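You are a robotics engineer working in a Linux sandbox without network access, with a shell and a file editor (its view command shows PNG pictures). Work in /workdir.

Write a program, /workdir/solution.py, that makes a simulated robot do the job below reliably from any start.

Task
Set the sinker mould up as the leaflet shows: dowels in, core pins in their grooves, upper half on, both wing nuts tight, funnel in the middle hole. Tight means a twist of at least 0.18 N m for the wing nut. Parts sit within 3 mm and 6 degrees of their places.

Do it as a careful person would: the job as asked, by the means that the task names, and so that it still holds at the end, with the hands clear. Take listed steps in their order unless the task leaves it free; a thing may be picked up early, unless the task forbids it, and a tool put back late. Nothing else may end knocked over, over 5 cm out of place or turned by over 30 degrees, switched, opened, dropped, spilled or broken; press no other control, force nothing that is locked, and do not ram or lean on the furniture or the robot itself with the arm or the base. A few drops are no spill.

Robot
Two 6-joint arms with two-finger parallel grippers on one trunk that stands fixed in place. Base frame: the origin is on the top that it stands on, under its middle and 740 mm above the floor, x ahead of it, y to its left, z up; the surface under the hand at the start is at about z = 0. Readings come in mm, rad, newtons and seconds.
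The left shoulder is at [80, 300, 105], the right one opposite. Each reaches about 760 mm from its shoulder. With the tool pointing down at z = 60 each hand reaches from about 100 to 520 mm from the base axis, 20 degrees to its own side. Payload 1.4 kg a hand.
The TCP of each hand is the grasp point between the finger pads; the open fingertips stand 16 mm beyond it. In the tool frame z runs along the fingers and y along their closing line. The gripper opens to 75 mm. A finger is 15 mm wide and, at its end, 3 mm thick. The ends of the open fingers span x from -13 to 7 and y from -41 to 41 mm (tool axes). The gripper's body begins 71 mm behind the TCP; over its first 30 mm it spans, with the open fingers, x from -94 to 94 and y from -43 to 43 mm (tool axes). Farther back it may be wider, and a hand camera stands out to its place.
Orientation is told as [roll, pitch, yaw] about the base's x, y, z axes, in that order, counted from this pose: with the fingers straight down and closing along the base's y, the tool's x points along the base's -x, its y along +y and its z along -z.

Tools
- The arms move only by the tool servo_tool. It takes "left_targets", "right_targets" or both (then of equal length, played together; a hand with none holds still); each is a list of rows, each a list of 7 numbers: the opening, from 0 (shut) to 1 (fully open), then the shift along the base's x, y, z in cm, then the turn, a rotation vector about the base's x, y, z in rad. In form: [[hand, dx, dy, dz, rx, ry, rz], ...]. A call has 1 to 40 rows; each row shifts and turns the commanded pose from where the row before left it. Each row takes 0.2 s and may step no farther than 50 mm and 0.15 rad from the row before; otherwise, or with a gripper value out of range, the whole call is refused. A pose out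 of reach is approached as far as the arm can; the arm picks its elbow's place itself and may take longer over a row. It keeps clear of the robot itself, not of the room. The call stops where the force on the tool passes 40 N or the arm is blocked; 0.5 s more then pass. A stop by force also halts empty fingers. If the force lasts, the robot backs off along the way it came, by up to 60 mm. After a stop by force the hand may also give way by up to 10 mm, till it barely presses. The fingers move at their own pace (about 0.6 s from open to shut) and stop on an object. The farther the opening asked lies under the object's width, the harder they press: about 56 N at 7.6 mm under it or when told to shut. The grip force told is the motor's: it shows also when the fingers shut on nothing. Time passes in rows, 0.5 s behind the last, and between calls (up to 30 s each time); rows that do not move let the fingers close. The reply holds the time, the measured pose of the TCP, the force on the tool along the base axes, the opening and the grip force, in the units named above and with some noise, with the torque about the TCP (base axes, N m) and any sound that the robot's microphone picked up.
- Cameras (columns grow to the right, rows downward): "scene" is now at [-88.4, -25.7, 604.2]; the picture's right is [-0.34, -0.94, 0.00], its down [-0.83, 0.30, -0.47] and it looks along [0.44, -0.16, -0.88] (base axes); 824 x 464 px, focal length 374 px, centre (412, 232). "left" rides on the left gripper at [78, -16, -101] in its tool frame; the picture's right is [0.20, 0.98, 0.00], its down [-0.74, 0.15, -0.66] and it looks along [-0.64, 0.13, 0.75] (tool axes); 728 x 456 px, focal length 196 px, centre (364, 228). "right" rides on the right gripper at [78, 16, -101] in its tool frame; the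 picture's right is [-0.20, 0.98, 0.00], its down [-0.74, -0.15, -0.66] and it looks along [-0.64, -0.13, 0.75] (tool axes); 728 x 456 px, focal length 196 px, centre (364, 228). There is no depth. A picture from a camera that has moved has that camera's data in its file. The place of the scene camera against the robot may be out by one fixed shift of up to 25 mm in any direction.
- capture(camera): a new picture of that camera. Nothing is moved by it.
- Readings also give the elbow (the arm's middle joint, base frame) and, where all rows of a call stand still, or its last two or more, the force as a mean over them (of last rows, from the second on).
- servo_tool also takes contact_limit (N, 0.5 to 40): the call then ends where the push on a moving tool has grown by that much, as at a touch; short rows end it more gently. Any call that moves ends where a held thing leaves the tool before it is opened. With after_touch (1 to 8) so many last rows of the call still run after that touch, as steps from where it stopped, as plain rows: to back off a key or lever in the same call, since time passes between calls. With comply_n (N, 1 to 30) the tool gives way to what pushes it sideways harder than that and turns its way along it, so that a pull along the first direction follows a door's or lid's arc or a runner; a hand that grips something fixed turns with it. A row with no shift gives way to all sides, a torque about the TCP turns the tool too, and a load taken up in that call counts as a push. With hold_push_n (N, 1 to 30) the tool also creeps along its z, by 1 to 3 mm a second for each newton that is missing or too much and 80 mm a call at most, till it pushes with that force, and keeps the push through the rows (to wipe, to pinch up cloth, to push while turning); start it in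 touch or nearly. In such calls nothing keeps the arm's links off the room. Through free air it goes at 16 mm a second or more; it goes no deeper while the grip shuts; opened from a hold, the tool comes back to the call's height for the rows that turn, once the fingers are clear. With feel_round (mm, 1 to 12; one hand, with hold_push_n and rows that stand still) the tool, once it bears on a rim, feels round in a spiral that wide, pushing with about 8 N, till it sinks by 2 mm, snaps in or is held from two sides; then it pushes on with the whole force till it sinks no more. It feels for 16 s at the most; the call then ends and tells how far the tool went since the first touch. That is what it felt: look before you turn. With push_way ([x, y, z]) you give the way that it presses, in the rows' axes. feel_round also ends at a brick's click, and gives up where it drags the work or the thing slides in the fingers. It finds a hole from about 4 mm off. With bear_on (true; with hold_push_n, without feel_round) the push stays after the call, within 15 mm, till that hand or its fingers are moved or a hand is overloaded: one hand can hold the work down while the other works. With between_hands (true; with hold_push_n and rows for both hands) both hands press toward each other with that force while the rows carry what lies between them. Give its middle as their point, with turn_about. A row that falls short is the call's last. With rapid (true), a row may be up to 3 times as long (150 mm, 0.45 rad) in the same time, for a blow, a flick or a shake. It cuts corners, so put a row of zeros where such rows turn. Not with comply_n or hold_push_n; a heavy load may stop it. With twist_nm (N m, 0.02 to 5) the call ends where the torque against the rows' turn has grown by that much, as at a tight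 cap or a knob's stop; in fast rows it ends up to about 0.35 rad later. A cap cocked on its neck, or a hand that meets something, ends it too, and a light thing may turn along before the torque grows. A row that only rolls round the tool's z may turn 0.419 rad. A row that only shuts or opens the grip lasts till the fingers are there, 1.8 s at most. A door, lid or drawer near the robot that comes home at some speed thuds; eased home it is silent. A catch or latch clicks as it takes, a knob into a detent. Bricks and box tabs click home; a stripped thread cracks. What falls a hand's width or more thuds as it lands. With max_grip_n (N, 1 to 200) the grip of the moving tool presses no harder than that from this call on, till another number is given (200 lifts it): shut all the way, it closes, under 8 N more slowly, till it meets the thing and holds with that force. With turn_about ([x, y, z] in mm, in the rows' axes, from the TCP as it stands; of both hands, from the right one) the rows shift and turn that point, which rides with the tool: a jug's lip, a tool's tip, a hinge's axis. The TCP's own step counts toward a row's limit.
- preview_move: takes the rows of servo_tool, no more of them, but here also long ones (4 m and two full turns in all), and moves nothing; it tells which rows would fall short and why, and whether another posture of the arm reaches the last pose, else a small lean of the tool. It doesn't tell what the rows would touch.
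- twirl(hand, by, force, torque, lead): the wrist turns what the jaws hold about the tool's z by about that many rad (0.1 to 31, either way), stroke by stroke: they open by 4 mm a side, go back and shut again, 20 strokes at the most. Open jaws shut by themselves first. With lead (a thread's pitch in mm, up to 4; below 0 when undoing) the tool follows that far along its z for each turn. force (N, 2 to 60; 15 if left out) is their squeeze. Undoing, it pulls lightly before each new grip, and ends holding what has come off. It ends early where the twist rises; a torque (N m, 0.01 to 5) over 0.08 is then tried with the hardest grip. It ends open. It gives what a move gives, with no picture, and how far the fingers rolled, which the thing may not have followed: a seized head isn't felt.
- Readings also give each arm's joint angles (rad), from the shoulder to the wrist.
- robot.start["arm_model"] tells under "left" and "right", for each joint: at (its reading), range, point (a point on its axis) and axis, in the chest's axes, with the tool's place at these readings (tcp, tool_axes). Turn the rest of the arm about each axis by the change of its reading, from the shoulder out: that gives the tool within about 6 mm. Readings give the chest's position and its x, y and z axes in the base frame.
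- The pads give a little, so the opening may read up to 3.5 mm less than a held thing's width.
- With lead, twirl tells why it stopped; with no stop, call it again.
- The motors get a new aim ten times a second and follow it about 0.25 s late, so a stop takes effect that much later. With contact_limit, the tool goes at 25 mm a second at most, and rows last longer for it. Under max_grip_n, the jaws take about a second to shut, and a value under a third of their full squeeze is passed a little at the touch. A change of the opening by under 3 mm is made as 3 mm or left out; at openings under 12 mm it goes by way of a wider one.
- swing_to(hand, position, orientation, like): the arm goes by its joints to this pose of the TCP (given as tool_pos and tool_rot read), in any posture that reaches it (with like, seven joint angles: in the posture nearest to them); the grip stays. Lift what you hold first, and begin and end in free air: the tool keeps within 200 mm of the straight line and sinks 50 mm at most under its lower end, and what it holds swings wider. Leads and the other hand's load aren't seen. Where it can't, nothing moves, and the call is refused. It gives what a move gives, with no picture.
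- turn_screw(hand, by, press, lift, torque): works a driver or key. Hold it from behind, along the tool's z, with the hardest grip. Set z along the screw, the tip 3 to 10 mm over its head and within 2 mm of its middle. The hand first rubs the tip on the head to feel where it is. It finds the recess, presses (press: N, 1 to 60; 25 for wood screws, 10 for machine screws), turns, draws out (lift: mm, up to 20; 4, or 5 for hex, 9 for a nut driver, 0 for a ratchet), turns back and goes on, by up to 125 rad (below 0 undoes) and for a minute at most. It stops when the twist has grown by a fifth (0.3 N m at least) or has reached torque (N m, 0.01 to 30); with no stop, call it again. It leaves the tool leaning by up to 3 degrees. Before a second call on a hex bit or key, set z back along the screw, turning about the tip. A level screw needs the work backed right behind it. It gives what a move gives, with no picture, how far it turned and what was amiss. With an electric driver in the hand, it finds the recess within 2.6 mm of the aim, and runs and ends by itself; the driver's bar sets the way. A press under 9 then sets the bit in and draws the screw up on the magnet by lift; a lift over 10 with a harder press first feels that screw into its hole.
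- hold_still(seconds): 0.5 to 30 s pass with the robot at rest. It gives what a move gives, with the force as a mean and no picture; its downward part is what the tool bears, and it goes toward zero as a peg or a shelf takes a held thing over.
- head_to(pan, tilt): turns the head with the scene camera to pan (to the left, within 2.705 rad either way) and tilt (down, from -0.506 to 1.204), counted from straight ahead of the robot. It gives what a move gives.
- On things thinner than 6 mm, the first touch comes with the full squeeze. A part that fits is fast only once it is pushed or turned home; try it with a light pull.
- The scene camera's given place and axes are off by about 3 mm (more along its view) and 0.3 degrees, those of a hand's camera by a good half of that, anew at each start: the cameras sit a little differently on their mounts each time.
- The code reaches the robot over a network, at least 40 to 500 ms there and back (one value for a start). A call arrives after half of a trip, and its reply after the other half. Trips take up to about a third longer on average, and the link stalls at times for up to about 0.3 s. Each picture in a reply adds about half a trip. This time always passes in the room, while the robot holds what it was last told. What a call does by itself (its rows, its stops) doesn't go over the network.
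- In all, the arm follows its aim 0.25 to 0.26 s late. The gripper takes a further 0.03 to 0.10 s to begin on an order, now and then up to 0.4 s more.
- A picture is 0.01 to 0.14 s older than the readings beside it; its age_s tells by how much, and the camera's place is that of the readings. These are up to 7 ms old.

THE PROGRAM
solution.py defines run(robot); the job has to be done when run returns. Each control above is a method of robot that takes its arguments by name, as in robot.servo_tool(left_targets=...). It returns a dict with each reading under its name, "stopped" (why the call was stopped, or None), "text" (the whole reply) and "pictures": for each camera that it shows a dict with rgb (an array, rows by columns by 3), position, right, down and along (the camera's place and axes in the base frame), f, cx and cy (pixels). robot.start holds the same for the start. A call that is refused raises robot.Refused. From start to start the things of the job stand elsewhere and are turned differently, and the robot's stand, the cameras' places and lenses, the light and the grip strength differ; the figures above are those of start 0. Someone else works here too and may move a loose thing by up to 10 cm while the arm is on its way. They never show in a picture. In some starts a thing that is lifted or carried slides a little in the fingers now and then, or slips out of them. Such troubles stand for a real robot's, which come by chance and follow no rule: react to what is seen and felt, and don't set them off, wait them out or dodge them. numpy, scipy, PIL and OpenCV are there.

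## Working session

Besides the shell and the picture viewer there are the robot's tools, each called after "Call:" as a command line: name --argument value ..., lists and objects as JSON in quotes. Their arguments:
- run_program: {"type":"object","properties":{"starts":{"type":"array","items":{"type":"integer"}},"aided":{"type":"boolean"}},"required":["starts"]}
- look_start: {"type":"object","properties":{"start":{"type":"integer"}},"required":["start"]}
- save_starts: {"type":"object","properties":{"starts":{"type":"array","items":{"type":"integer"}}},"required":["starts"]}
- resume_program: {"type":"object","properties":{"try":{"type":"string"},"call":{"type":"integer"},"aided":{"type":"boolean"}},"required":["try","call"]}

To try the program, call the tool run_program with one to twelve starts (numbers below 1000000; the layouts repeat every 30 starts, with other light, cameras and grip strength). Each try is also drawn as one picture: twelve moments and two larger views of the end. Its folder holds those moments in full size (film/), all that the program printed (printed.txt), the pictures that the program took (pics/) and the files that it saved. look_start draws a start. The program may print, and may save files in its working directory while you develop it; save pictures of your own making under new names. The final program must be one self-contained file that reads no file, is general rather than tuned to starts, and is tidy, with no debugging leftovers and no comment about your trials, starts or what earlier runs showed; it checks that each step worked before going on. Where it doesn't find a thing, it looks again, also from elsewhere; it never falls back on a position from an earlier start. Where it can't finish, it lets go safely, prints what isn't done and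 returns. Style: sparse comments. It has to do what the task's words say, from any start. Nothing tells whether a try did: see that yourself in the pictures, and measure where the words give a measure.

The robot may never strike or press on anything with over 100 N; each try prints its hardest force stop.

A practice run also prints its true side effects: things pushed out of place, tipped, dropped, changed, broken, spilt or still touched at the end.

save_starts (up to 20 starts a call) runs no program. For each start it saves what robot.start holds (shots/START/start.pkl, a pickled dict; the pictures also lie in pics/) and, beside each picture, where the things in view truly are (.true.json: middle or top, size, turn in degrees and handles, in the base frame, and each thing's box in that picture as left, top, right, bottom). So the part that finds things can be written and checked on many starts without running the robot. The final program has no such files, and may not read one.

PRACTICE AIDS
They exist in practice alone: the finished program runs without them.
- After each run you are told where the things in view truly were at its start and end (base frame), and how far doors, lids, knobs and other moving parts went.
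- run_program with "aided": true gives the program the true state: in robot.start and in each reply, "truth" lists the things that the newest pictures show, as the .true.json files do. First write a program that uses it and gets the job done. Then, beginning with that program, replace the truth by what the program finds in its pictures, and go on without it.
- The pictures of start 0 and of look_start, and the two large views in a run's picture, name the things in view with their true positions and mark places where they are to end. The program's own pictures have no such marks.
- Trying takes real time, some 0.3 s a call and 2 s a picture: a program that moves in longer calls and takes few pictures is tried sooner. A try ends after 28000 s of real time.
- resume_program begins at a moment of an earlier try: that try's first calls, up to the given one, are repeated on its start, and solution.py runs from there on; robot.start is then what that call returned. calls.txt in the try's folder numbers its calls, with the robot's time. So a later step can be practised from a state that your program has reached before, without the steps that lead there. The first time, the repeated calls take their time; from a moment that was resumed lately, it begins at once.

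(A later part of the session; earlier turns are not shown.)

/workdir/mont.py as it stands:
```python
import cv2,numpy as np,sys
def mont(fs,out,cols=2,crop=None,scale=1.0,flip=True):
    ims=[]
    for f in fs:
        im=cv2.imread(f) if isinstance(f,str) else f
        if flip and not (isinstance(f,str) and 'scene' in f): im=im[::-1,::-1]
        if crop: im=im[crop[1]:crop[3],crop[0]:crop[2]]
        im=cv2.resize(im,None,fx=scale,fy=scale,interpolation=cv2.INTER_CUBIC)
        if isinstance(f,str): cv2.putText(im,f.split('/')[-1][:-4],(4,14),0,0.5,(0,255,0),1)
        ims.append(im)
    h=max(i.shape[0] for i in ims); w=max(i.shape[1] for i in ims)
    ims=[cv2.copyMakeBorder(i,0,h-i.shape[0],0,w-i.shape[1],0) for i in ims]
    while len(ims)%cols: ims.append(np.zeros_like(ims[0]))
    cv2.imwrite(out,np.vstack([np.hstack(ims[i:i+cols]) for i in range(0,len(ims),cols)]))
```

```bash
cd /workdir; cat > ba0.py <<'EOF'
import json,numpy as np
from scipy.optimize import least_squares
from scipy.spatial.transform import Rotation as Rot
np.set_printoptions(precision=1,suppress=True,linewidth=150)
A={
'023_right':((0,0),dict(mFR=(553,251),mNR=(598,396),hR=(497,290),hL=(146,465),c1=(214,405),c2=(303,385),c3=(387,367),c4=(465,349),uFL=(218,125),uFR=(497,90),uNR=(514,151),uNL=(190,201),usL=(227,157),udL=(250,174),udR=(458,106),usR=(485,120),b2FL=(650,316),b2FR=(797,285),b2NR=(860,375),b2NL=(695,423),b2hL=(707,358),b2hR=(795,336),b1h=(605,103),pL=(628,206),pR=(719,190),sRt=(552,305),sLt=(48,418),pFR=(570,243),g1=(233,327),g2=(311,311),g3=(386,296),g4=(457,282),n4=(477,427))),
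'025_right':((950,0),dict(mFL=(1171,274),mFR=(1630,190),mNR=(1713,335),mNL=(1118,487),hR=(1579,227),hL=(1237,405),c1=(1298,342),c2=(1391,323),c3=(1478,303),c4=(1558,286),udR=(1488,55),uM=(1393,84),uNL=(1220,144),b1h=(1635,56),b2FL=(1728,262),b2NL=(1790,366),b2hL=(1797,301),pNR=(1795,456),sRt=(1675,235),sLt=(1145,346),g1=(1302,265),g2=(1384,249),g3=(1461,235),g4=(1535,221),n1=(1295,442),n2=(1402,413),n3=(1499,388),n4=(1591,365),BFR=(1656,5),rFR=(1665,463))),
'027_right':((0,497),dict(mFL=(98,682),mFR=(519,620),mNR=(556,724),mNL=(18,828),hR=(467,648),hL=(129,773),c1=(194,730),c2=(279,717),c3=(358,703),c4=(433,690),udR=(438,515),usR=(464,526),uFR=(475,502),uNR=(491,549),uNL=(173,585),b2FL=(612,686),b2FR=(764,660),b2NR=(808,730),b2NL=(646,766),b2hL=(665,716),b2hR=(750,699),pNR=(617,826),sRt=(515,633),sLt=(35,706),BNR=(917,818),rFR=(484,823),rNR=(490,840),rNL=(97,931),rFL=(107,909),g1=(213,675),g2=(288,664),g4=(428,643),n1=(171,799),n2=(268,782),n3=(357,765),n4=(440,748),bR=(550,676))),
'030_right':((950,497),dict(mFL=(1351,644),mFR=(1697,589),mNR=(1778,674),mNL=(1358,760),hR=(1662,612),hL=(1428,716),c1=(1462,682),c2=(1528,670),c3=(1592,658),c4=(1653,647),usL=(1367,540),udL=(1393,551),uM=(1480,526),uFL=(1346,518),uNL=(1349,570),pNL=(1323,894),pFL=(1325,658),pNR=(1848,765),sRt=(1749,592),sLt=(1380,653),rFL=(1460,824),rNL=(1463,842),rFR=(1752,757),rNR=(1763,768),b2hL=(1841,674),b1h=(1680,507),bL=(1340,712))),
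'034_right':((0,0),dict(BFR=(528,103),uFR=(265,190),uNR=(240,312),udR=(193,222),usR=(221,249),b1FL=(386,172),b1FR=(469,159),b1NR=(486,241),b1NL=(388,261),b1h=(433,204),pL=(406,402),pR=(561,363))),
'039_right':((0,497),dict(BFR=(417,559),uFR=(104,631),udR=(22,659),usR=(40,683),b1FL=(240,619),b1NR=(323,683),b1NL=(219,697),b1h=(278,648),pL=(194,826),pR=(363,795))),
'042_right':((950,497),dict(uM=(1051,586),b1FL=(1357,529),b1FR=(1432,520),b1NR=(1446,572),b1NL=(1361,582),b1h=(1399,549),pR=(1510,648),b2FL=(1346,818),b2FR=(1570,769),b2NR=(1624,897),b2NL=(1353,973),b2hL=(1407,873),b2hR=(1544,839),mFR=(1200,726),mNR=(1148,946),pFR=(1275,716),hR=(1087,778),sRt=(1045,808),bR=(1224,818))),
'046_left':((0,994),dict(BNL=(187,1421),pFL=(635,1120),pNL=(683,1428),mFL=(709,1109),mNL=(760,1270),hL=(865,1241),sLt=(852,1130),uM=(843,1002),bL=(686,1187))),
'044_left':((950,994),dict(BNL=(1255,1443),BFL=(1401,1003),pFL=(1594,1192),pNL=(1627,1452),mFL=(1650,1196),mNL=(1683,1337),hL=(1762,1316),sLt=(1750,1245),udL=(1662,1088),uM=(1768,1080),udR=(1874,1072),c1=(1799,1286),uNL=(1609,1100),bL=(1630,1262),g1=(1770,1223))),
}
fixed=dict(BFR=(490,-265,14),BNR=(190,-265,14),BNL=(190,265,14),BFL=(490,265,14),uFL=(433,99,39),uFR=(433,-99,39),uNR=(377,-99,39),uNL=(377,99,39),uM=(405,0,39))
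names=sorted({k for _,d in A.values() for k in d}-set(fixed))
cams=[json.load(open(f'runs/005_start0/pics/{k}.json')) for k in A]
def res(x):
    P=dict(fixed);P.update({n:x[3*i:3*i+3] for i,n in enumerate(names)});o=3*len(names);r=[]
    for j,(k,(off,d)) in enumerate(A.items()):
        c=cams[j];e=x[o+6*j:o+6*j+6]
        R=Rot.from_rotvec(e[3:]).as_matrix()@np.array([c['right'],c['down'],c['along']]).T;p=np.array(c['position'])+e[:3]
        for n,(X,Y) in d.items():
            u=728-(100+(X-off[0]+.5)/1.8);v=456-(180+(Y-off[1]+.5)/1.8)
            q=R.T@(np.array(P[n])-p);r+=[c['f']*q[0]/q[2]+c['cx']-u,c['f']*q[1]/q[2]+c['cy']-v]
        r+=list(e[:3]/20)+list(e[3:]/0.1)
    for n in names: r+=list((P[n]-np.array([300,0,30]))/3000)
    return np.array(r)
x=np.r_[np.tile([300,0,30.],len(names)),np.zeros(6*len(A))]
s=least_squares(res,x);s=least_squares(res,s.x,loss='soft_l1');x=s.x
print(np.sqrt(np.mean(s.fun**2)))
for i,n in enumerate(names):print(n,x[3*i:3*i+3]-[340,0,0],sum(n in d for _,d in A.values()))
for j,k in enumerate(A):e=x[3*len(names)+6*j:][:6];print(k,e[:3],np.degrees(e[3:]))
EOF
python3 ba0.py
```

```text
0.3944046096917288
b1FL [  99.  -160.3   28.1] 3
b1FR [  99.6 -211.6   28.1] 2
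b1NL [  51.  -159.9   25.5] 3
b1NR [  50.4 -211.1   25.9] 3
b1h [  74.5 -185.6   27.8] 6
b2FL [ -66.1 -145.2   28.5] 4
b2FR [ -66.9 -234.4   29.1] 3
b2NL [-106.  -144.9   24.4] 4
b2NR [-106.1 -235.8   25.2] 3
b2hL [ -86.3 -164.7   28.2] 5
b2hR [ -86.4 -214.8   28. ] 3
bL [-60.5 107.9  41.1] 3
bR [ -61.2 -107.7   43. ] 2
c1 [-63.7  49.8  54.9] 5
c2 [-63.9  17.2  54.1] 4
c3 [-64.  -15.9  54.8] 4
c4 [-64.1 -48.7  55.2] 4
g1 [-38.2  49.6  54.2] 4
g2 [-38.   17.2  53.6] 3
g3 [-38.  -16.   53.5] 2
g4 [-38.3 -49.4  54.3] 3
hL [-76.7  68.3  55. ] 6
hR [-44.4 -67.8  54.4] 5
mFL [-32.8  98.9  54.1] 5
mFR [-33.  -99.2  54.5] 5
mNL [-88.6  99.   53.8] 5
mNR [-88.7 -98.6  54.6] 5
n1 [-88.8  49.8  55.2] 2
n2 [-88.7  17.1  53.4] 2
n3 [-88.8 -15.8  53. ] 2
n4 [-88.8 -49.2  54.4] 3
pFL [-23.3 116.9  29.7] 3
pFR [ -23.8 -117.4   30.7] 2
pL [  -5.4 -165.4   23.9] 3
pNL [-125.4  117.6   30.5] 3
pNR [-126.1 -116.5   33.5] 3
pR [  -5.8 -232.7   22.9] 4
rFL [-116.3   63.9   47.7] 2
rFR [-116.3  -62.4   48.3] 3
rNL [-121.6   64.3   47.9] 2
rNR [-121.7  -62.9   48.5] 2
sLt [-60.8  84.3  85. ] 6
sRt [-60.4 -84.1  85.1] 5
udL [48.5 68.  40.1] 3
udR [ 81.1 -68.1  39.3] 6
usL [63.4 85.  40.2] 2
usR [ 64.8 -85.1  39.8] 4
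023_right [ 3.6  0.3 -2.2] [-1.8 -0.8  0.7]
025_right [ 3.8 -0.  -4. ] [-2.  -0.7  0.8]
027_right [ 2.4 -1.3 -1.8] [-1.4 -0.5  1. ]
030_right [ 3.1 -0.1 -5.4] [-1.6 -1.   0.8]
034_right [ 2.   1.6 -0. ] [-2.1 -0.8  1. ]
039_right [0.8 0.5 0.9] [-2.  -1.   0.9]
042_right [ 3.  -0.7 -0.1] [-1.9 -0.3  0.7]
046_left [3.5 0.6 2.5] [ 3.   1.  -2.2]
044_left [2.8 1.1 3.7] [ 2.5  1.1 -2.4]
```

```bash
mkdir -p /workdir/src; cd /workdir; cat > src/a_kin.py <<'EOF'
import numpy as np
import cv2
from scipy.optimize import least_squares
from scipy.spatial.transform import Rotation

X, Y, Z = np.eye(3)
DOWN = np.diag([-1.0, 1.0, -1.0])
JOINTS = [0, 1, 3, 4, 5, 6]


def vec(*a):
    return np.array(a, float)


def unit(v):
    return np.asarray(v, float) / np.linalg.norm(v)


def rot(w):
    return cv2.Rodrigues(np.asarray(w, float))[0]


def rotvec(R):
    return Rotation.from_matrix(R[:3, :3]).as_rotvec()


def pose(R=np.eye(3), p=(0, 0, 0)):
    T = np.eye(4)
    T[:3, :3], T[:3, 3] = R, p
    return T


def inv(T):
    return pose(T[:3, :3].T, -T[:3, :3].T @ T[:3, 3])


def apply(T, P):
    return np.asarray(P, float) @ T[:3, :3].T + T[:3, 3]


def shifted(T, d):
    return pose(T[:3, :3], T[:3, 3] + d)


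def nudged(T, e):
    """T shifted by e[:3] and turned about its own origin by e[3:], both in the outer axes."""
    return pose(rot(e[3:6]) @ T[:3, :3], T[:3, 3] + e[:3])


def gap_to(A, B):
    """The nudge that takes pose A to pose B."""
    return np.r_[B[:3, 3] - A[:3, 3], rotvec(B[:3, :3] @ A[:3, :3].T)]


def wrap(a, period=2 * np.pi):
    return (a + period / 2) % period - period / 2


def hand_pose(p, yaw=0.0, pitch=0.0, roll=0.0):
    """Fingers down, then rolled, pitched about the closing line and turned about the vertical."""
    return pose(rot(yaw * Z) @ rot(pitch * Y) @ rot(roll * X) @ DOWN, p)


class Chain:
    """Kinematics of one arm: base turn, three parallel joints, wrist bend, wrist roll."""

    def __init__(self, model, chest):
        self.at = np.array(model['at'])[JOINTS]
        self.lo, self.hi = np.array(model['range'])[JOINTS].T
        self.point = apply(chest, np.array(model['point'])[JOINTS])
        self.axis = np.array([unit(a) for a in np.array(model['axis'])[JOINTS]]) @ chest[:3, :3].T
        self.tool = chest @ pose(Rotation.from_matrix(np.array(model['tool_axes']).T).as_matrix(), model['tcp'])
        self.ref = vec(0, 0, np.pi / 2, 0, np.pi / 2, 0)
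        links = self.links(self.ref)
        self.point = np.array([apply(L, p) for L, p in zip(links, self.point)])
        self.axis = np.array([L[:3, :3] @ a for L, a in zip(links, self.axis)])
        self.tool, self.at = links[-1] @ self.tool, self.ref
        self.wrist = vec(self.point[4, 0], self.point[0, 1], self.point[5, 2])
        self.wrist_in_tool = apply(inv(self.tool), self.wrist)

    def links(self, q):
        T, out = np.eye(4), []
        for a, p, d in zip(self.axis, self.point, q - self.at):
            R = rot(a * d)
            T = T @ pose(R, p - R @ p)
            out.append(T)
        return out

    def fk(self, q):
        return self.links(q)[-1] @ self.tool

    def joint_points(self, q):
        return np.array([apply(L, p) for L, p in zip(self.links(q), [*self.point[:4], self.wrist])])

    def jacobian(self, q):
        links = self.links(q)
        tcp = (links[-1] @ self.tool)[:3, 3]
        axes = np.array([L[:3, :3] @ a for L, a in zip(links, self.axis)])
        points = np.array([apply(L, p) for L, p in zip(links, self.point)])
        return np.vstack([np.cross(axes, tcp - points).T, axes.T])

    def ik(self, T):
        """Elbow-up joint angles for a tool pose, or None beyond the arm's length."""
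        w = apply(T, self.wrist_in_tool) - self.point[0]
        turn = np.arctan2(w[1], w[0])
        R = rot(-turn * Z) @ T[:3, :3]
        pitch = np.arctan2(-R[2, 2], R[0, 2])
        bend = np.arcsin(np.clip(R[1, 2], -1, 1))
        rest = (rot(pitch * Y) @ rot(bend * Z) @ self.tool[:3, :3]).T @ R
        roll = np.arctan2(rest[1, 0], rest[0, 0])
        w = vec(np.hypot(w[0], w[1]), 0, w[2]) + self.point[0]
        d = w - rot(pitch * Y) @ (self.wrist - self.point[3]) - self.point[1]
        upper, fore = self.point[2] - self.point[1], self.point[3] - self.point[2]
        a, b, c = (np.hypot(v[0], v[2]) for v in (upper, fore, d))
        cosine = (c * c - a * a - b * b) / (2 * a * b)
        if abs(cosine) > 1:
            return None
        elbow = np.arccos(cosine)
        lean = np.arctan2(d[0], d[2]) - np.arctan2(b * np.sin(elbow), a + b * cosine)
        q2 = lean - np.arctan2(upper[0], upper[2])
        q3 = lean + elbow - np.arctan2(fore[0], fore[2]) - q2
        return self.ref + vec(turn * self.axis[0, 2], q2, q3, pitch - q2 - q3, bend * self.axis[4, 2],
                              roll * np.sign(self.axis[5] @ self.tool[:3, 2]))

    def margin(self, T):
        """How far (rad) the tightest joint is from its end at this pose; below 0 out of reach."""
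        q = self.ik(T)
        if q is None:
            return -1.0
        return float(min(np.min(q - self.lo), np.min(self.hi - q), q[2] - 0.4))
EOF
cat > t_kin.py <<'EOF'
exec(open('src/a_kin.py').read())
import pickle
np.set_printoptions(precision=3,suppress=True,linewidth=170)
print({tuple(np.round(pickle.load(open(f'shots/{s}/start.pkl','rb'))['chest position'])) for s in range(30)})
st=pickle.load(open('shots/0/start.pkl','rb'))
for h in ('left','right'):
    c=Chain(st['arm_model'][h],pose(np.eye(3),st['chest position']))
    print(c.point,c.axis,c.tool,c.wrist,c.wrist_in_tool)
    rng=np.random.default_rng(0)
    for i in range(4):
        q=rng.uniform([-1,-.3,.5,-1,.5,-2],[1,1,2.5,1.5,2.5,2]);print(c.ik(c.fk(q))-q)
for pitch in (0,-0.15,-0.3,-0.8,0.3,0.6,0.8):
  for yaw in (0,1.0,1.57):
    print('pitch',pitch,'yaw',yaw,end=': ')
    for z in (10,30,60,80,100,120,150,180):
        rs=[r for r in range(60,700,5) if c.margin(hand_pose([60+r,-300,z],yaw,pitch))>0.02]
        print(z,(min(rs),max(rs)) if rs else None,end=' ')
    print()
EOF
python3 t_kin.py
```

```text
{(np.float64(-0.0), np.float64(-0.0), np.float64(105.0))}
[[ 59.9   299.9    64.1  ]
 [ 79.901 299.836 105.   ]
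 [ 79.893 299.909 368.993]
 [324.89  299.925 429.014]
 [398.806 299.889 468.534]
 [434.198 299.903 429.069]] [[ 0.  0. -1.]
 [-0.  1.  0.]
 [-0.  1.  0.]
 [-0.  1.  0.]
 [-0. -0.  1.]
 [-1. -0. -0.]] [[  0.     -0.      1.    565.157]
 [  0.      1.      0.    299.941]
 [ -1.      0.      0.    385.093]
 [  0.      0.      0.      1.   ]] [398.806 299.9   429.069] [ -43.997   -0.028 -166.345]
[ 0.  0. -0. -0.  0. -0.]
[ 0. -0.  0. -0.  0.  0.]
[ 0. -0.  0. -0.  0.  0.]
[ 0.  0.  0. -0.  0.  0.]
[[  59.9   -300.1     64.1  ]
 [  79.9   -300.126  105.   ]
 [  79.869 -300.06   369.036]
 [ 324.892 -300.04   429.019]
 [ 398.959 -300.077  468.522]
 [ 434.239 -300.108  429.045]] [[ 0.  0.  1.]
 [ 0.  1. -0.]
 [ 0.  1. -0.]
 [ 0.  1. -0.]
 [-0. -0. -1.]
 [ 1. -0.  0.]] [[  -0.       0.       1.     565.199]
 [   0.       1.      -0.    -300.115]
 [  -1.       0.      -0.     384.992]
 [   0.       0.       0.       1.   ]] [ 398.959 -300.1    429.045] [ -44.049   -0.008 -166.24 ]
[ 0. -0.  0. -0. -0. -0.]
[-0. -0. -0.  0.  0.  0.]
[ 0. -0.  0. -0.  0. -0.]
[ 0. -0.  0. -0.  0. -0.]
pitch 0 yaw 0: 10 (60, 465) 30 (60, 455) 60 (60, 440) 80 (60, 425) 100 (60, 405) 120 (65, 385) 150 (115, 335) 180 None 
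pitch 0 yaw 1.0: 10 (60, 485) 30 (60, 475) 60 (60, 460) 80 (60, 445) 100 (60, 425) 120 (80, 400) 150 (130, 350) 180 None 
pitch 0 yaw 1.57: 10 (60, 510) 30 (60, 500) 60 (60, 480) 80 (60, 465) 100 (75, 450) 120 (100, 425) 150 (150, 375) 180 None 
pitch -0.15 yaw 0: 10 (60, 500) 30 (60, 495) 60 (60, 485) 80 (60, 475) 100 (60, 460) 120 (60, 445) 150 (90, 415) 180 (135, 365) 
pitch -0.15 yaw 1.0: 10 (60, 505) 30 (60, 500) 60 (60, 485) 80 (60, 470) 100 (60, 455) 120 (75, 435) 150 (115, 400) 180 (180, 335) 
pitch -0.15 yaw 1.57: 10 (60, 510) 30 (60, 500) 60 (60, 480) 80 (60, 465) 100 (80, 445) 120 (105, 425) 150 (160, 370) 180 None 
pitch -0.3 yaw 0: 10 (60, 540) 30 (60, 530) 60 (60, 520) 80 (60, 510) 100 (60, 500) 120 (60, 490) 150 (70, 470) 180 (100, 440) 
pitch -0.3 yaw 1.0: 10 (60, 525) 30 (60, 520) 60 (60, 505) 80 (60, 500) 100 (65, 485) 120 (80, 470) 150 (110, 440) 180 (155, 390) 
pitch -0.3 yaw 1.57: 10 (60, 505) 30 (60, 500) 60 (60, 480) 80 (75, 460) 100 (95, 445) 120 (120, 420) 150 (180, 360) 180 None 
pitch -0.8 yaw 0: 10 (135, 665) 30 (130, 660) 60 (110, 650) 80 (95, 645) 100 (90, 635) 120 (90, 625) 150 (90, 610) 180 (90, 595) 
pitch -0.8 yaw 1.0: 10 (110, 590) 30 (110, 585) 60 (110, 575) 80 (115, 565) 100 (130, 560) 120 (140, 550) 150 (160, 530) 180 (180, 510) 
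pitch -0.8 yaw 1.57: 10 (255, 480) 30 (255, 470) 60 (255, 440) 80 (255, 415) 100 (255, 380) 120 None 150 None 180 None 
pitch 0.3 yaw 0: 10 (60, 370) 30 (60, 355) 60 (60, 325) 80 (60, 300) 100 (60, 265) 120 (115, 200) 150 None 180 None 
pitch 0.3 yaw 1.0: 10 (60, 430) 30 (60, 420) 60 (60, 395) 80 (60, 370) 100 (60, 345) 120 (105, 305) 150 None 180 None 
pitch 0.3 yaw 1.57: 10 (60, 505) 30 (60, 495) 60 (60, 475) 80 (60, 460) 100 (75, 445) 120 (110, 420) 150 (170, 370) 180 None 
pitch 0.6 yaw 0: 10 (60, 270) 30 (60, 250) 60 (60, 205) 80 (60, 160) 100 None 120 None 150 None 180 None 
pitch 0.6 yaw 1.0: 10 (60, 360) 30 (60, 340) 60 (60, 305) 80 (60, 270) 100 (90, 210) 120 None 150 None 180 None 
pitch 0.6 yaw 1.57: 10 (60, 490) 30 (60, 480) 60 (60, 460) 80 (60, 445) 100 (85, 425) 120 (135, 400) 150 (230, 325) 180 None 
pitch 0.8 yaw 0: 10 (60, 205) 30 (60, 185) 60 (60, 140) 80 (60, 85) 100 None 120 None 150 None 180 None 
pitch 0.8 yaw 1.0: 10 (60, 300) 30 (60, 275) 60 (60, 230) 80 (60, 175) 100 None 120 None 150 None 180 None 
pitch 0.8 yaw 1.57: 10 (60, 470) 30 (60, 460) 60 (60, 440) 80 (60, 425) 100 (95, 400) 120 (165, 360) 150 None 180 None 
```

```bash
cd /workdir; cat > dev_exp1.py <<'EOF'
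import pickle
np.set_printoptions(precision=2,suppress=True,linewidth=170)
class H:
    def __init__(s, robot, side):
        s.robot, s.side = robot, side
        s.c = Chain(robot.start['arm_model'][side], pose(np.eye(3), robot.start['chest position']))
        s.take(robot.start); s.op = 1.0
    def take(s, r):
        s.r = r
        s.T = pose(Rotation.from_euler('xyz', r[s.side+'_tool_rot']).as_matrix() @ DOWN, r[s.side+'_tool_pos'])
        s.q = np.array(r[s.side+'_joint angles'])[JOINTS]
    def rows(s, rows, **kw):
        s.take(s.robot.servo_tool(**{s.side+'_targets': [[float(x) for x in r] for r in rows]}, **kw))
        for l in s.r['text'].split('\n'):
            if 'reach' in l or 'stop' in l: print('   !!', l)
    def go(s, T):
        q0, q1 = s.c.ik(s.T), s.c.ik(T)
        if s.c.margin(T) < 0.01: print('unreachable', T[:3,3]); return False
        for n in range(1, 39):
            Ts = [s.T] + [s.c.fk(q0+(q1-q0)*(i+1)/n) for i in range(n)]
            d = [gap_to(a,b) for a,b in zip(Ts, Ts[1:])]
            if max(np.linalg.norm(e[:3]) for e in d) < 30 and max(np.linalg.norm(e[3:]) for e in d) < .13: break
        s.rows([[s.op, *(e[:3]/10), *e[3:]] for e in d] + [[s.op,0,0,0,0,0,0]]*2)
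        return True
LOG=[]
def snap(h, tag=''):
    pic = h.robot.capture(camera=h.side)['pictures'][h.side]
    LOG.append(dict(pic=pic, side=h.side, T=h.T, q=h.q, gap=h.r[h.side+'_finger_gap'], tag=tag))
def run(robot):
    R, L = H(robot,'right'), H(robot,'left')
    R.go(hand_pose([330,-150,130])); T0=R.T
    print('zero rows')
    for i in range(3): R.rows([[1,0,0,0,0,0,0]]*2); print(gap_to(T0,R.T)*[1,1,1,57,57,57])
    for ax in range(3):
        for step in (0.5,-0.5,2,-2):
            T0=R.T; out=[]
            for i in range(6 if abs(step)<1 else 3):
                d=[0,0,0]; d[ax]=step/10
                R.rows([[1,*d,0,0,0]]); out.append(gap_to(T0,R.T)[:3].round(1).tolist())
            print('axis',ax,'step',step,out)
    T0=R.T
    R.rows([[1,1,0,0,0,0,0]]); print('10mm', gap_to(T0,R.T)[:3])
    R.rows([[1,0,0,0,0,0,0]]*5); print('rest', gap_to(T0,R.T)[:3])
    R.rows([[1,-1,0,0,0,0,0]]); print('back', gap_to(T0,R.T)[:3])
    for h,sg in ((R,-1),(L,1)):
        for p,yaw,pitch,roll in [((330,-60,130),0,0,0),((290,-60,115),0,0,0),((290,-80,110),0.8,0,0),((290,-80,110),1.6,0,0),((290,-80,110),2.3,0,0),((290,-80,110),-0.6,0,0),((290,-80,110),-1.1,0,0),
                                 ((300,-20,120),0.8,-0.4,0),((300,30,120),0.8,-0.4,0),((250,-100,110),0,0.2,0),((260,-130,110),0,-0.5,0),((220,-170,80),0,-0.7,0),((350,-200,80),0.5,-0.7,0),((380,-200,70),0,0,0),((420,-150,90),0,0,0),((330,-200,70),1.57,0,0),((330,-200,70),-1.5,0,0),((330,-200,70),-1.5,0.5,0),((330,-200,70),-1.5,-0.6,0),((300,-200,100),0,0,0),((200,-170,70),0.6,0,0),((240,-130,110),0,0,0)]:
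            T=hand_pose([p[0],-sg*p[1],p[2]],-sg*yaw,pitch,roll)
            if h.go(T): snap(h); print(h.side,p,yaw,pitch,'err',gap_to(T,h.T)*[1,1,1,57,57,57])
        for op in (0.6,0.3,0.16,0):
            h.op=op; h.rows([[op,0,0,0,0,0,0]]*4); snap(h,'op')
        h.op=1
        h.go(hand_pose([330,sg*300,130]))
    pickle.dump(LOG,open('log.pkl','wb'))
EOF
cat src/a_kin.py dev_exp1.py > solution.py
```

```text
(no output)
```

Call:
run_program --starts '[0,2]'

```text
start 0: the program ran to its end; ended at 203 s after 163 calls; force stops 0; side effects: none; picture: runs/006_start0/film.png
truly, at the start (base frame, mm): core pin middle [267.0, 210.0, 28.0], turned -90.0 degrees; core pin middle [267.0, 160.0, 28.0], turned -90.0 degrees; core pin middle [382.0, 210.0, 28.0], turned -90.0 degrees; core pin middle [382.0, 160.0, 28.0], turned -90.0 degrees; steel dowel middle [355.0, -141.0, 28.0], turned 32.0 degrees; steel dowel middle [220.0, -281.0, 6.0], turned 180.0 degrees; upper mould half middle [405.0, 0.0, 30.0], turned -90.0 degrees; pouring funnel middle [306.0, -172.0, 33.0], turned 29.0 degrees; wing nut middle [357.0, -291.0, 8.0], turned -91.0 degrees; wing nut middle [299.0, -241.0, 22.0], turned -115.0 degrees; casting board middle [340.0, 0.0, 14.0], turned -90.0 degrees; sinker mould middle [266.0, 0.0, 49.0], turned -90.0 degrees; mould leaflet middle [622.0, -29.0, 133.0], turned -88.0 degrees
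truly, at the end (base frame, mm): core pin middle [267.0, 210.0, 28.0], turned -90.0 degrees; core pin middle [267.0, 160.0, 28.0], turned -90.0 degrees; core pin middle [382.0, 210.0, 28.0], turned -90.0 degrees; core pin middle [382.0, 160.0, 28.0], turned -90.0 degrees; steel dowel middle [355.0, -141.0, 28.0], turned 32.0 degrees; steel dowel middle [220.0, -281.0, 6.0], turned 180.0 degrees; upper mould half middle [405.0, 0.0, 30.0], turned -90.0 degrees; pouring funnel middle [312.0, -198.0, 28.0], turned 78.0 degrees; wing nut middle [357.0, -291.0, 8.0], turned -91.0 degrees; wing nut middle [298.0, -243.0, 22.0], turned -115.0 degrees; casting board middle [340.0, 0.0, 14.0], turned -90.0 degrees; sinker mould middle [266.0, 0.0, 49.0], turned -90.0 degrees; mould leaflet middle [622.0, -29.0, 133.0], turned -88.0 degrees
t (300, -20, 120) 0.8 -0.4 err [ 0.   -1.7   0.5   0.35  0.68 -0.6 ]
right (300, 30, 120) 0.8 -0.4 err [-0.2   0.5  -0.7   0.34 -0.47  0.3 ]
right (250, -100, 110) 0 0.2 err [ 1.2   1.7  -0.3  -0.45  0.11  0.66]
right (260, -130, 110) 0 -0.5 err [-1.1  -1.6   1.8   0.35  0.74 -0.1 ]
right (220, -170, 80) 0 -0.7 err [-0.7  -2.2  -1.3  -0.13 -0.06  0.06]
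right (350, -200, 80) 0.5 -0.7 err [-2.4  -0.1  -0.4   0.37  0.33 -0.57]
right (380, -200, 70) 0 0 err [ 1.2   3.8   2.8   0.46 -0.62  0.63]
right (420, -150, 90) 0 0 err [ 1.5  -2.2   3.6  -0.   -0.23 -0.4 ]
right (330, -200, 70) 1.57 0 err [ 1.4  -0.5  -5.4  -0.8   0.12 -0.34]
right (330, -200, 70) -1.5 0 err [ 1.    1.6   0.6  -0.63 -0.05  0.74]
right (330, -200, 70) -1.5 0.5 err [-2.5   0.    1.1  -0.13  0.24  0.08]
unreachable [ 330. -200.   70.]
right (300, -200, 100) 0 0 err [ 0.6  -0.3  -1.3   0.12  0.4  -0.4 ]
right (200, -170, 70) 0.6 0 err [ 0.3  -1.5   1.1  -0.13  0.19 -0.28]
right (240, -130, 110) 0 0 err [ 0.8   2.3   0.9   0.12 -0.51  0.8 ]
left (330, -60, 130) 0 0 err [ 1.9  -3.3   1.7  -0.8   0.17  0.  ]
left (290, -60, 115) 0 0 err [-3.3   1.2  -2.9   0.68  0.57 -0.12]
left (290, -80, 110) 0.8 0 err [ 1.4   3.7  -0.8   0.04 -0.36  0.34]
left (290, -80, 110) 1.6 0 err [ 0.1  -1.2   1.1  -0.28  0.18  0.28]
left (290, -80, 110) 2.3 0 err [-0.5   0.6  -0.4   0.26  0.46 -0.23]
left (290, -80, 110) -0.6 0 err [ 0.6  -0.4   0.7   0.43  0.08 -0.57]
left (290, -80, 110) -1.1 0 err [-1.   -0.1   0.3   0.28  0.3  -0.34]
left (300, -20, 120) 0.8 -0.4 err [-0.3   0.8  -0.5   0.16  0.82  0.54]
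left (300, 30, 120) 0.8 -0.4 err [ 2.3  -2.4   1.4  -0.82 -0.14 -0.26]
left (250, -100, 110) 0 0.2 err [ 0.9   1.4  -2.6   0.56 -0.06 -0.51]
left (260, -130, 110) 0 -0.5 err [-2.4  -0.3   2.2  -0.2   0.63  0.4 ]
left (220, -170, 80) 0 -0.7 err [-2.1   0.1  -0.9   0.22  0.4  -0.1 ]
left (350, -200, 80) 0.5 -0.7 err [-1.5   0.9  -0.2  -0.54 -0.35 -0.2 ]
left (380, -200, 70) 0 0 err [ 4.9  -2.1   0.9  -0.17 -0.57 -0.17]
left (420, -150, 90) 0 0 err [-0.2   1.3  -0.4  -0.17 -0.    0.17]
left (330, -200, 70) 1.57 0 err [-0.4  -0.2  -0.1   0.4   0.12  0.46]
left (330, -200, 70) -1.5 0 err [ 0.1  -1.4   0.1   0.32  0.49 -0.63]
left (330, -200, 70) -1.5 0.5 err [-0.3   0.5   3.3   0.19  0.24  0.03]
unreachable [330. 200.  70.]
left (300, -200, 100) 0 0 err [ 0.1  -0.6  -5.   -0.51  0.4   0.46]
left (200, -170, 70) 0.6 0 err [0.6  1.2  2.9  0.16 0.24 0.11]
left (240, -130, 110) 0 0 err [ 0.1  -1.4  -0.6  -0.01 -0.57 -1.03]

start 2: the program ran to its end; ended at 236 s after 163 calls; force stops 0; side effects: none; picture: runs/006_start2/film.png
truly, at the start (base frame, mm): core pin middle [267.0, 210.0, 28.0], turned -90.0 degrees; core pin middle [267.0, 160.0, 28.0], turned -90.0 degrees; core pin middle [382.0, 210.0, 28.0], turned -90.0 degrees; core pin middle [382.0, 160.0, 28.0], turned -90.0 degrees; steel dowel middle [468.0, -141.0, 28.0], turned 94.0 degrees; steel dowel middle [437.0, -138.0, 28.0], turned 53.0 degrees; upper mould half middle [405.0, 0.0, 30.0], turned -90.0 degrees; pouring funnel middle [301.0, -241.0, 33.0], turned -50.0 degrees; wing nut middle [169.0, -120.0, 7.0], turned -139.0 degrees; wing nut middle [480.0, -196.0, 22.0], turned -8.0 degrees; casting board middle [340.0, 0.0, 14.0], turned -90.0 degrees; sinker mould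 middle [266.0, 0.0, 49.0], turned -90.0 degrees; mould leaflet middle [628.0, 27.0, 133.0], turned -89.0 degrees
truly, at the end (base frame, mm): core pin middle [267.0, 210.0, 28.0], turned -90.0 degrees; core pin middle [267.0, 160.0, 28.0], turned -90.0 degrees; core pin middle [382.0, 210.0, 28.0], turned -90.0 degrees; core pin middle [382.0, 160.0, 28.0], turned -90.0 degrees; steel dowel middle [468.0, -141.0, 28.0], turned 94.0 degrees; steel dowel middle [437.0, -138.0, 28.0], turned 53.0 degrees; upper mould half middle [405.0, 0.0, 30.0], turned -90.0 degrees; pouring funnel middle [345.0, -284.0, 14.0], turned 61.0 degrees; wing nut middle [169.0, -120.0, 7.0], turned -139.0 degrees; wing nut middle [478.0, -196.0, 22.0], turned -8.0 degrees; sinker mould middle [266.0, 0.0, 49.0], turned -90.0 degrees; casting board middle [340.0, 0.0, 14.0], turned -90.0 degrees; mould leaflet middle [628.0, 27.0, 133.0], turned -89.0 degrees
t (300, -20, 120) 0.8 -0.4 err [ 0.4  -1.1   0.1   0.29  0.45 -0.63]
right (300, 30, 120) 0.8 -0.4 err [ 0.4   1.9   1.3   0.37 -0.36  0.46]
right (250, -100, 110) 0 0.2 err [ 1.    0.6  -1.9  -0.    0.23  0.4 ]
right (260, -130, 110) 0 -0.5 err [-1.3   0.6   1.5   0.1   0.46 -0.12]
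right (220, -170, 80) 0 -0.7 err [-1.   -0.1   0.5  -0.13  0.   -0.22]
right (350, -200, 80) 0.5 -0.7 err [-1.4  -2.1  -2.3   0.35 -0.    0.03]
right (380, -200, 70) 0 0 err [ 1.3  -0.1   2.5   0.29 -0.28  0.4 ]
right (420, -150, 90) 0 0 err [ 1.7   0.9   1.    0.28 -0.4  -0.11]
right (330, -200, 70) 1.57 0 err [-1.5   0.3  -2.6  -0.8   0.   -0.46]
right (330, -200, 70) -1.5 0 err [ 1.8  -0.2  -0.4  -0.67  0.52  0.62]
right (330, -200, 70) -1.5 0.5 err [-2.   -0.7   1.8   0.05  0.1  -0.52]
unreachable [ 330. -200.   70.]
right (300, -200, 100) 0 0 err [ 0.5   0.4  -2.5   0.17  0.63 -0.11]
right (200, -170, 70) 0.6 0 err [ 0.8  -1.5   1.7  -0.22 -0.29 -0.  ]
right (240, -130, 110) 0 0 err [-1.1   2.2  -1.    0.17 -0.4   0.63]
left (330, -60, 130) 0 0 err [ 2.4   0.    0.9  -0.34  0.   -0.51]
left (290, -60, 115) 0 0 err [-0.7   1.4  -0.8   0.51  0.52  0.51]
left (290, -80, 110) 0.8 0 err [-0.2  -0.2  -0.9  -0.28 -0.12  0.34]
left (290, -80, 110) 1.6 0 err [-0.3  -1.4  -0.6   0.12  0.11  0.  ]
left (290, -80, 110) 2.3 0 err [-1.2  -0.1   0.6   0.03  0.2   0.11]
left (290, -80, 110) -0.6 0 err [ 0.7   0.3   1.8   0.1  -0.14 -0.57]
left (290, -80, 110) -1.1 0 err [-1.1  -0.1  -2.2   0.46  0.4   0.06]
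left (300, -20, 120) 0.8 -0.4 err [ 0.2   1.5   2.1  -0.12  0.61  0.41]
left (300, 30, 120) 0.8 -0.4 err [ 0.1  -1.4  -0.7  -0.33 -0.32 -0.68]
left (250, -100, 110) 0 0.2 err [-0.5  -0.6  -1.3   0.5   0.11 -0.5 ]
left (260, -130, 110) 0 -0.5 err [-0.3   0.2   1.5  -0.46  0.74  0.33]
left (220, -170, 80) 0 -0.7 err [ 0.5   0.2   1.2  -0.09 -0.4   0.04]
left (350, -200, 80) 0.5 -0.7 err [-2.3   1.   -2.1   0.32  0.22  0.2 ]
left (380, -200, 70) 0 0 err [ 1.6  -0.8   0.9  -0.92 -0.91 -0.41]
left (420, -150, 90) 0 0 err [0.7  0.1  0.1  0.   0.17 0.  ]
left (330, -200, 70) 1.57 0 err [-1.8   1.1  -1.2   0.51 -0.17  0.68]
left (330, -200, 70) -1.5 0 err [ 4.4  -3.3   0.3   0.52  0.13 -0.85]
left (330, -200, 70) -1.5 0.5 err [-2.7   1.1   0.4   0.2   0.49  0.41]
unreachable [330. 200.  70.]
left (300, -200, 100) 0 0 err [ 1.1   0.2  -0.4  -0.    0.57  0.17]
left (200, -170, 70) 0.6 0 err [-0.3   1.5  -0.3   0.06  0.09 -0.11]
left (240, -130, 110) 0 0 err [ 0.7   0.    0.   -0.23 -0.57 -0.91]
```

```bash
cd /workdir; ls runs runs/*6_start0; cat runs/*6_start0/printed.txt | head -24
```

```text
runs:
002_start1
004_start0
005_start0
006_start0
006_start2

runs/006_start0:
calls.txt
film
film.png
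log.pkl
pics
printed.txt
solution.py
zero rows
[0. 0. 0. 0. 0. 0.]
[0. 0. 0. 0. 0. 0.]
[0. 0. 0. 0. 0. 0.]
axis 0 step 0.5 [[-0.1, -0.1, 0.0], [-0.1, 0.0, 0.0], [0.2, -0.6, 0.1], [0.2, -0.6, 0.1], [0.2, -0.6, 0.1], [1.3, -0.9, -0.2]]
axis 0 step -0.5 [[-0.3, 0.2, 0.2], [-0.2, 0.1, 0.1], [-1.2, 0.3, 0.2], [-1.1, 0.1, 0.2], [-1.8, -0.1, 0.6], [-2.6, -0.2, 0.4]]
axis 0 step 2 [[0.3, -0.8, 0.0], [2.2, 0.0, 1.7], [3.9, 0.2, 0.4]]
axis 0 step -2 [[0.0, 0.5, 0.3], [0.0, 0.7, 0.4], [-2.4, 0.2, -1.4]]
axis 1 step 0.5 [[-0.3, -0.1, 0.0], [-0.2, -0.2, 0.0], [-0.7, 0.5, 0.3], [-1.0, 1.5, 0.2], [-1.2, 1.5, 0.4], [-1.9, 3.0, 0.4]]
axis 1 step -0.5 [[0.3, -0.5, 0.0], [0.3, -0.3, 0.5], [0.5, -1.1, 0.4], [0.0, -1.7, -0.1], [0.3, -2.6, -0.1], [0.3, -2.7, 0.2]]
axis 1 step 2 [[-0.7, 0.2, 0.3], [-0.2, 1.7, 1.0], [-0.2, 2.9, 1.9]]
axis 1 step -2 [[0.7, -1.3, -0.2], [1.0, -1.5, -0.3], [1.3, -2.9, -0.7]]
axis 2 step 0.5 [[-0.1, 0.0, -0.1], [-0.3, 0.1, -0.1], [-0.1, 0.2, 0.5], [-0.1, 0.2, 0.5], [-0.1, -0.1, 0.4], [0.0, -0.1, 0.4]]
axis 2 step -0.5 [[0.4, -0.2, -0.1], [0.2, -0.2, -0.1], [0.2, -0.2, -0.1], [-0.1, 0.2, -0.2], [-1.7, -0.5, -1.6], [-1.3, -1.0, -1.4]]
axis 2 step 2 [[0.1, 0.1, 0.1], [0.1, 0.0, 2.5], [0.8, 0.5, 5.5]]
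axis 2 step -2 [[0.3, 0.0, -0.1], [-0.9, -1.1, -2.8], [-1.2, -0.7, -3.7]]
10mm [ 9.2  1.6 -0.8]
rest [ 9.6  1.6 -0.6]
back [ 1.8 -0.7 -1.1]
right (330, -60, 130) 0 0 err [-2.5   1.8   2.7   0.57 -0.17  0.23]
right (290, -60, 115) 0 0 err [-0.6  -0.9  -2.8  -0.23  0.57 -0.17]
right (290, -80, 110) 0.8 0 err [ 2.2  -2.7  -0.8  -0.08 -0.48 -0.46]
right (290, -80, 110) 1.6 0 err [ 1.1   1.1  -0.7   0.16  0.29 -0.06]
right (290, -80, 110) 2.3 0 err [ 0.5   1.1   0.6   0.13  0.11 -0.06]
```

```bash
cd /workdir; python3 -c "
from mont import *
import pickle
L=pickle.load(open('runs/006_start0/log.pkl','rb'))
print([(i,e['side'],e['gap']) for i,e in enumerate(L) if e['tag']])
ims=[L[i]['pic']['rgb'][:,:,::-1] for i in (20,21,23,24)]
ims=[(255*(i/255.)**0.6).astype(np.uint8) for i in ims]
mont(ims,'pics/m0.png',crop=(160,40,540,300),scale=2.4)
"
```

```text
[(21, 'right', 45.0), (22, 'right', 23.0), (23, 'right', 11.9), (24, 'right', 0.0), (46, 'left', 45.0), (47, 'left', 23.0), (48, 'left', 11.9), (49, 'left', 0.0)]
```

View /workdir/pics/m0.png

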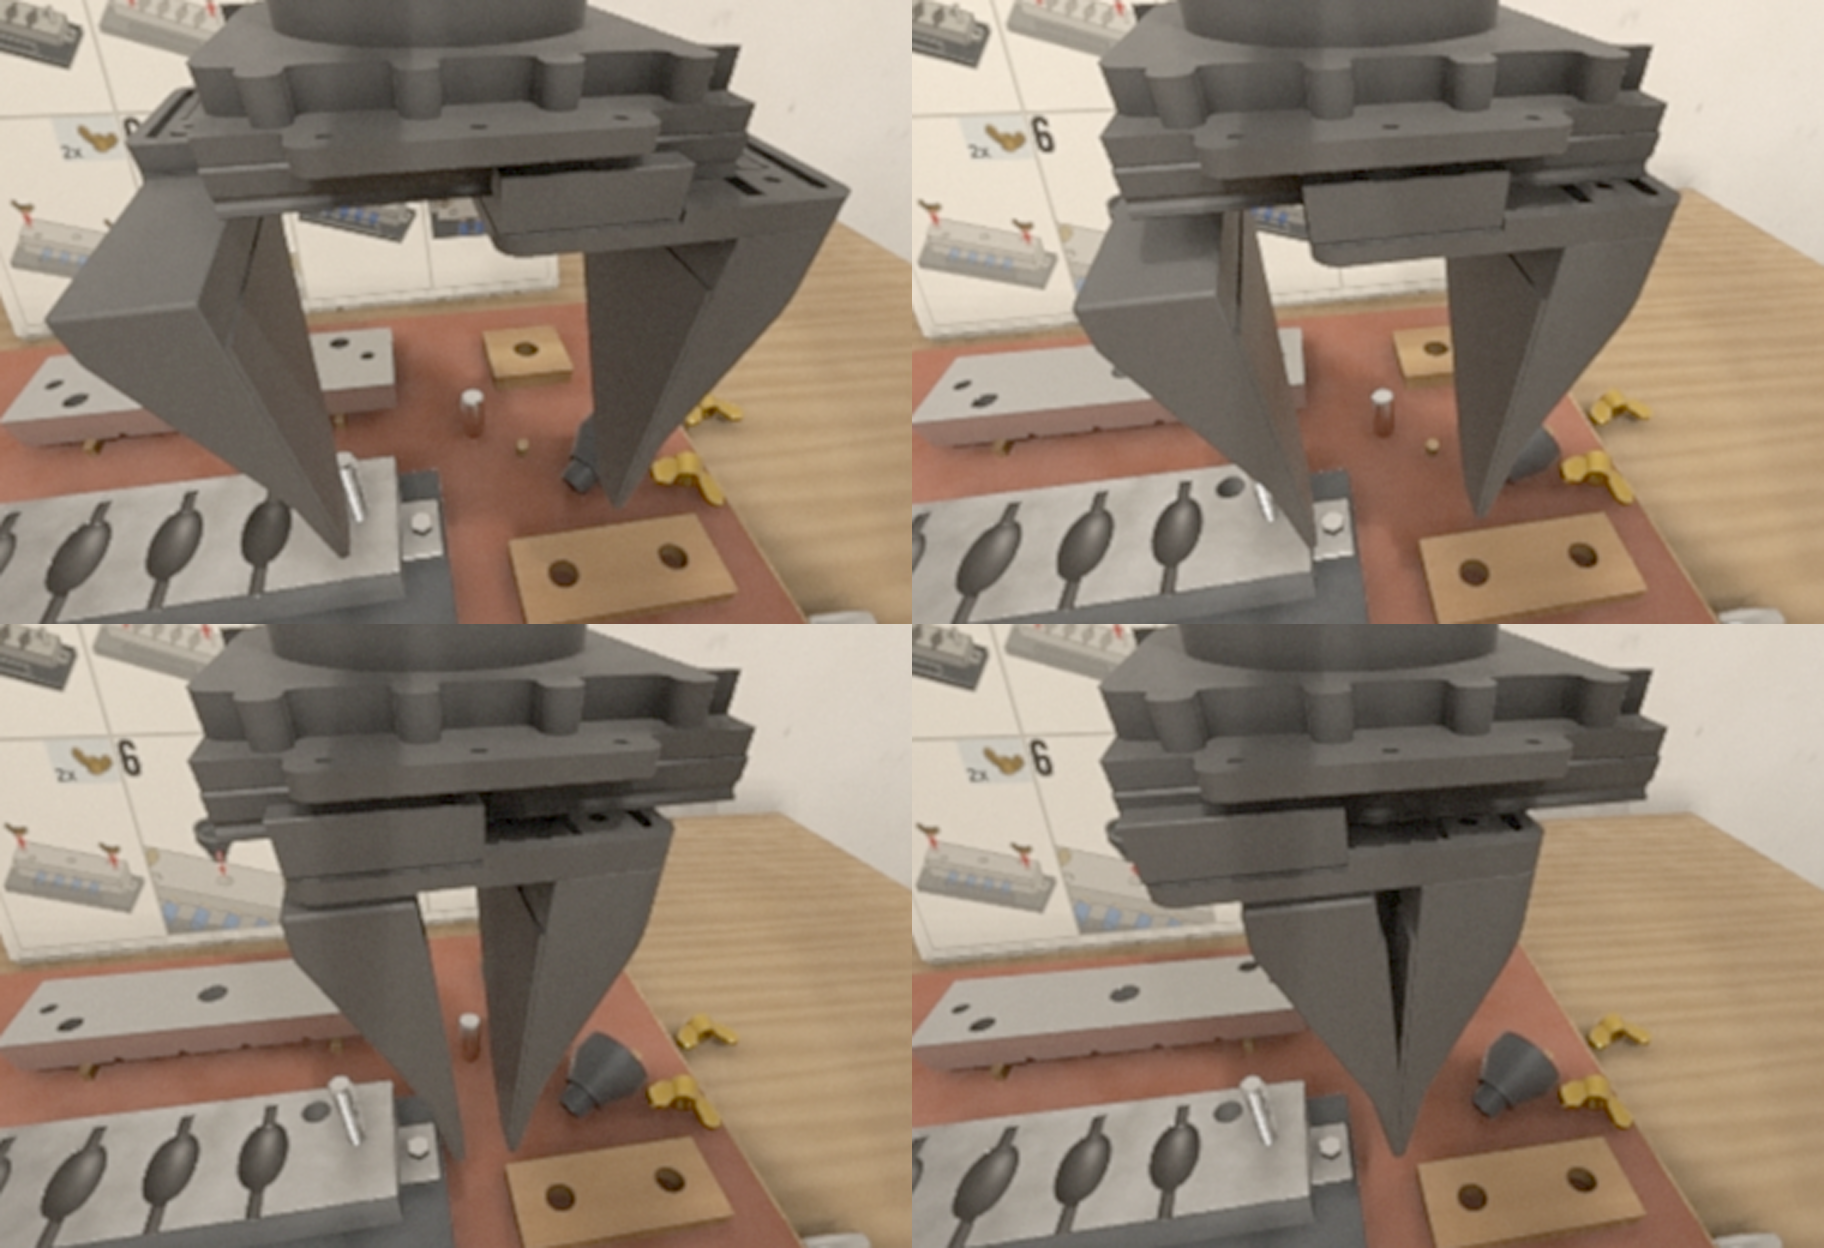

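```bash
cd /workdir; ls runs/006_start0/film; python3 -c "
import cv2; print(cv2.imread('runs/006_start0/film.png').shape, cv2.imread('runs/006_start0/film/00_0s.png').shape)"
cat > dev_exp2.py <<'EOF'
def run(robot):
    R, L = H(robot,'right'), H(robot,'left')
    R.go(hand_pose([330,-200,140]))
    R.go(hand_pose([300,-80,130]))
    L.go(hand_pose([330,250,150],-0.5,-0.4))
    L.go(hand_pose([300,90,200],-1.2,-1.0))
    def both(tag):
        snap(L,tag); LOG[-1]['other']=R.T; LOG[-1]['ogap']=R.r['right_finger_gap']
    both('a')
    L.go(hand_pose([300,90,240],-1.3,-1.2)); both('b')
    R.op=0.3; R.go(hand_pose([300,-80,130])); both('c')
    R.op=1; R.go(hand_pose([300,-80,130],1.57)); both('d')
    R.go(hand_pose([300,-80,130],0.8)); both('e')
    R.go(hand_pose([300,-80,130],-0.8)); both('f')
    R.go(hand_pose([300,-80,130],0)); 
    L.go(hand_pose([290,30,140],-1.3,-0.8)); both('g')
    L.go(hand_pose([330,250,150],-0.5,-0.4))
    # joint-level steps
    R.go(hand_pose([300,-120,125],0.5))
    rng=np.random.default_rng(0)
    q=R.c.ik(R.T); cmd=R.c.fk(q)
    def send(qs):
        nonlocal cmd
        rows=[]
        for qq in qs:
            T=R.c.fk(qq); e=gap_to(cmd,T); cmd=T; rows.append([1,*(e[:3]/10),*e[3:]])
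        R.rows(rows)
        return R.c.ik(R.T)
    np.set_printoptions(precision=1)
    print('ramp')
    for k in list(range(1,9))+list(range(7,-9,-1))+list(range(-7,1)):
        m=send([q+0.004*k]); print(k*4,(m-q)*1000)
    for name,amp,n in (('none',0,1),('d8',0.03,8),('d14',0.03,14),('d8s',0.015,8)):
        print(name)
        for i in range(6):
            qt=q+rng.uniform(-1,1,6)*0.012
            a=amp*np.array([0.5,0.5,0.5,1,1,1])
            m=send([qt+a*(-1)**k*(1-k/n) for k in range(n)]+[qt]); print((m-qt)*1000, gap_to(R.c.fk(qt),R.T)[:3])
    pickle.dump(LOG,open('log.pkl','wb'))
EOF
cat src/a_kin.py dev_exp1.py dev_exp2.py > solution.py
```

```text
00_0s.png
01_16s.png
02_27s.png
03_43s.png
04_58s.png
05_74s.png
06_96s.png
07_108s.png
08_130s.png
09_157s.png
10_176s.png
11_203s.png
(1000, 1280, 3) (400, 640, 3)
```

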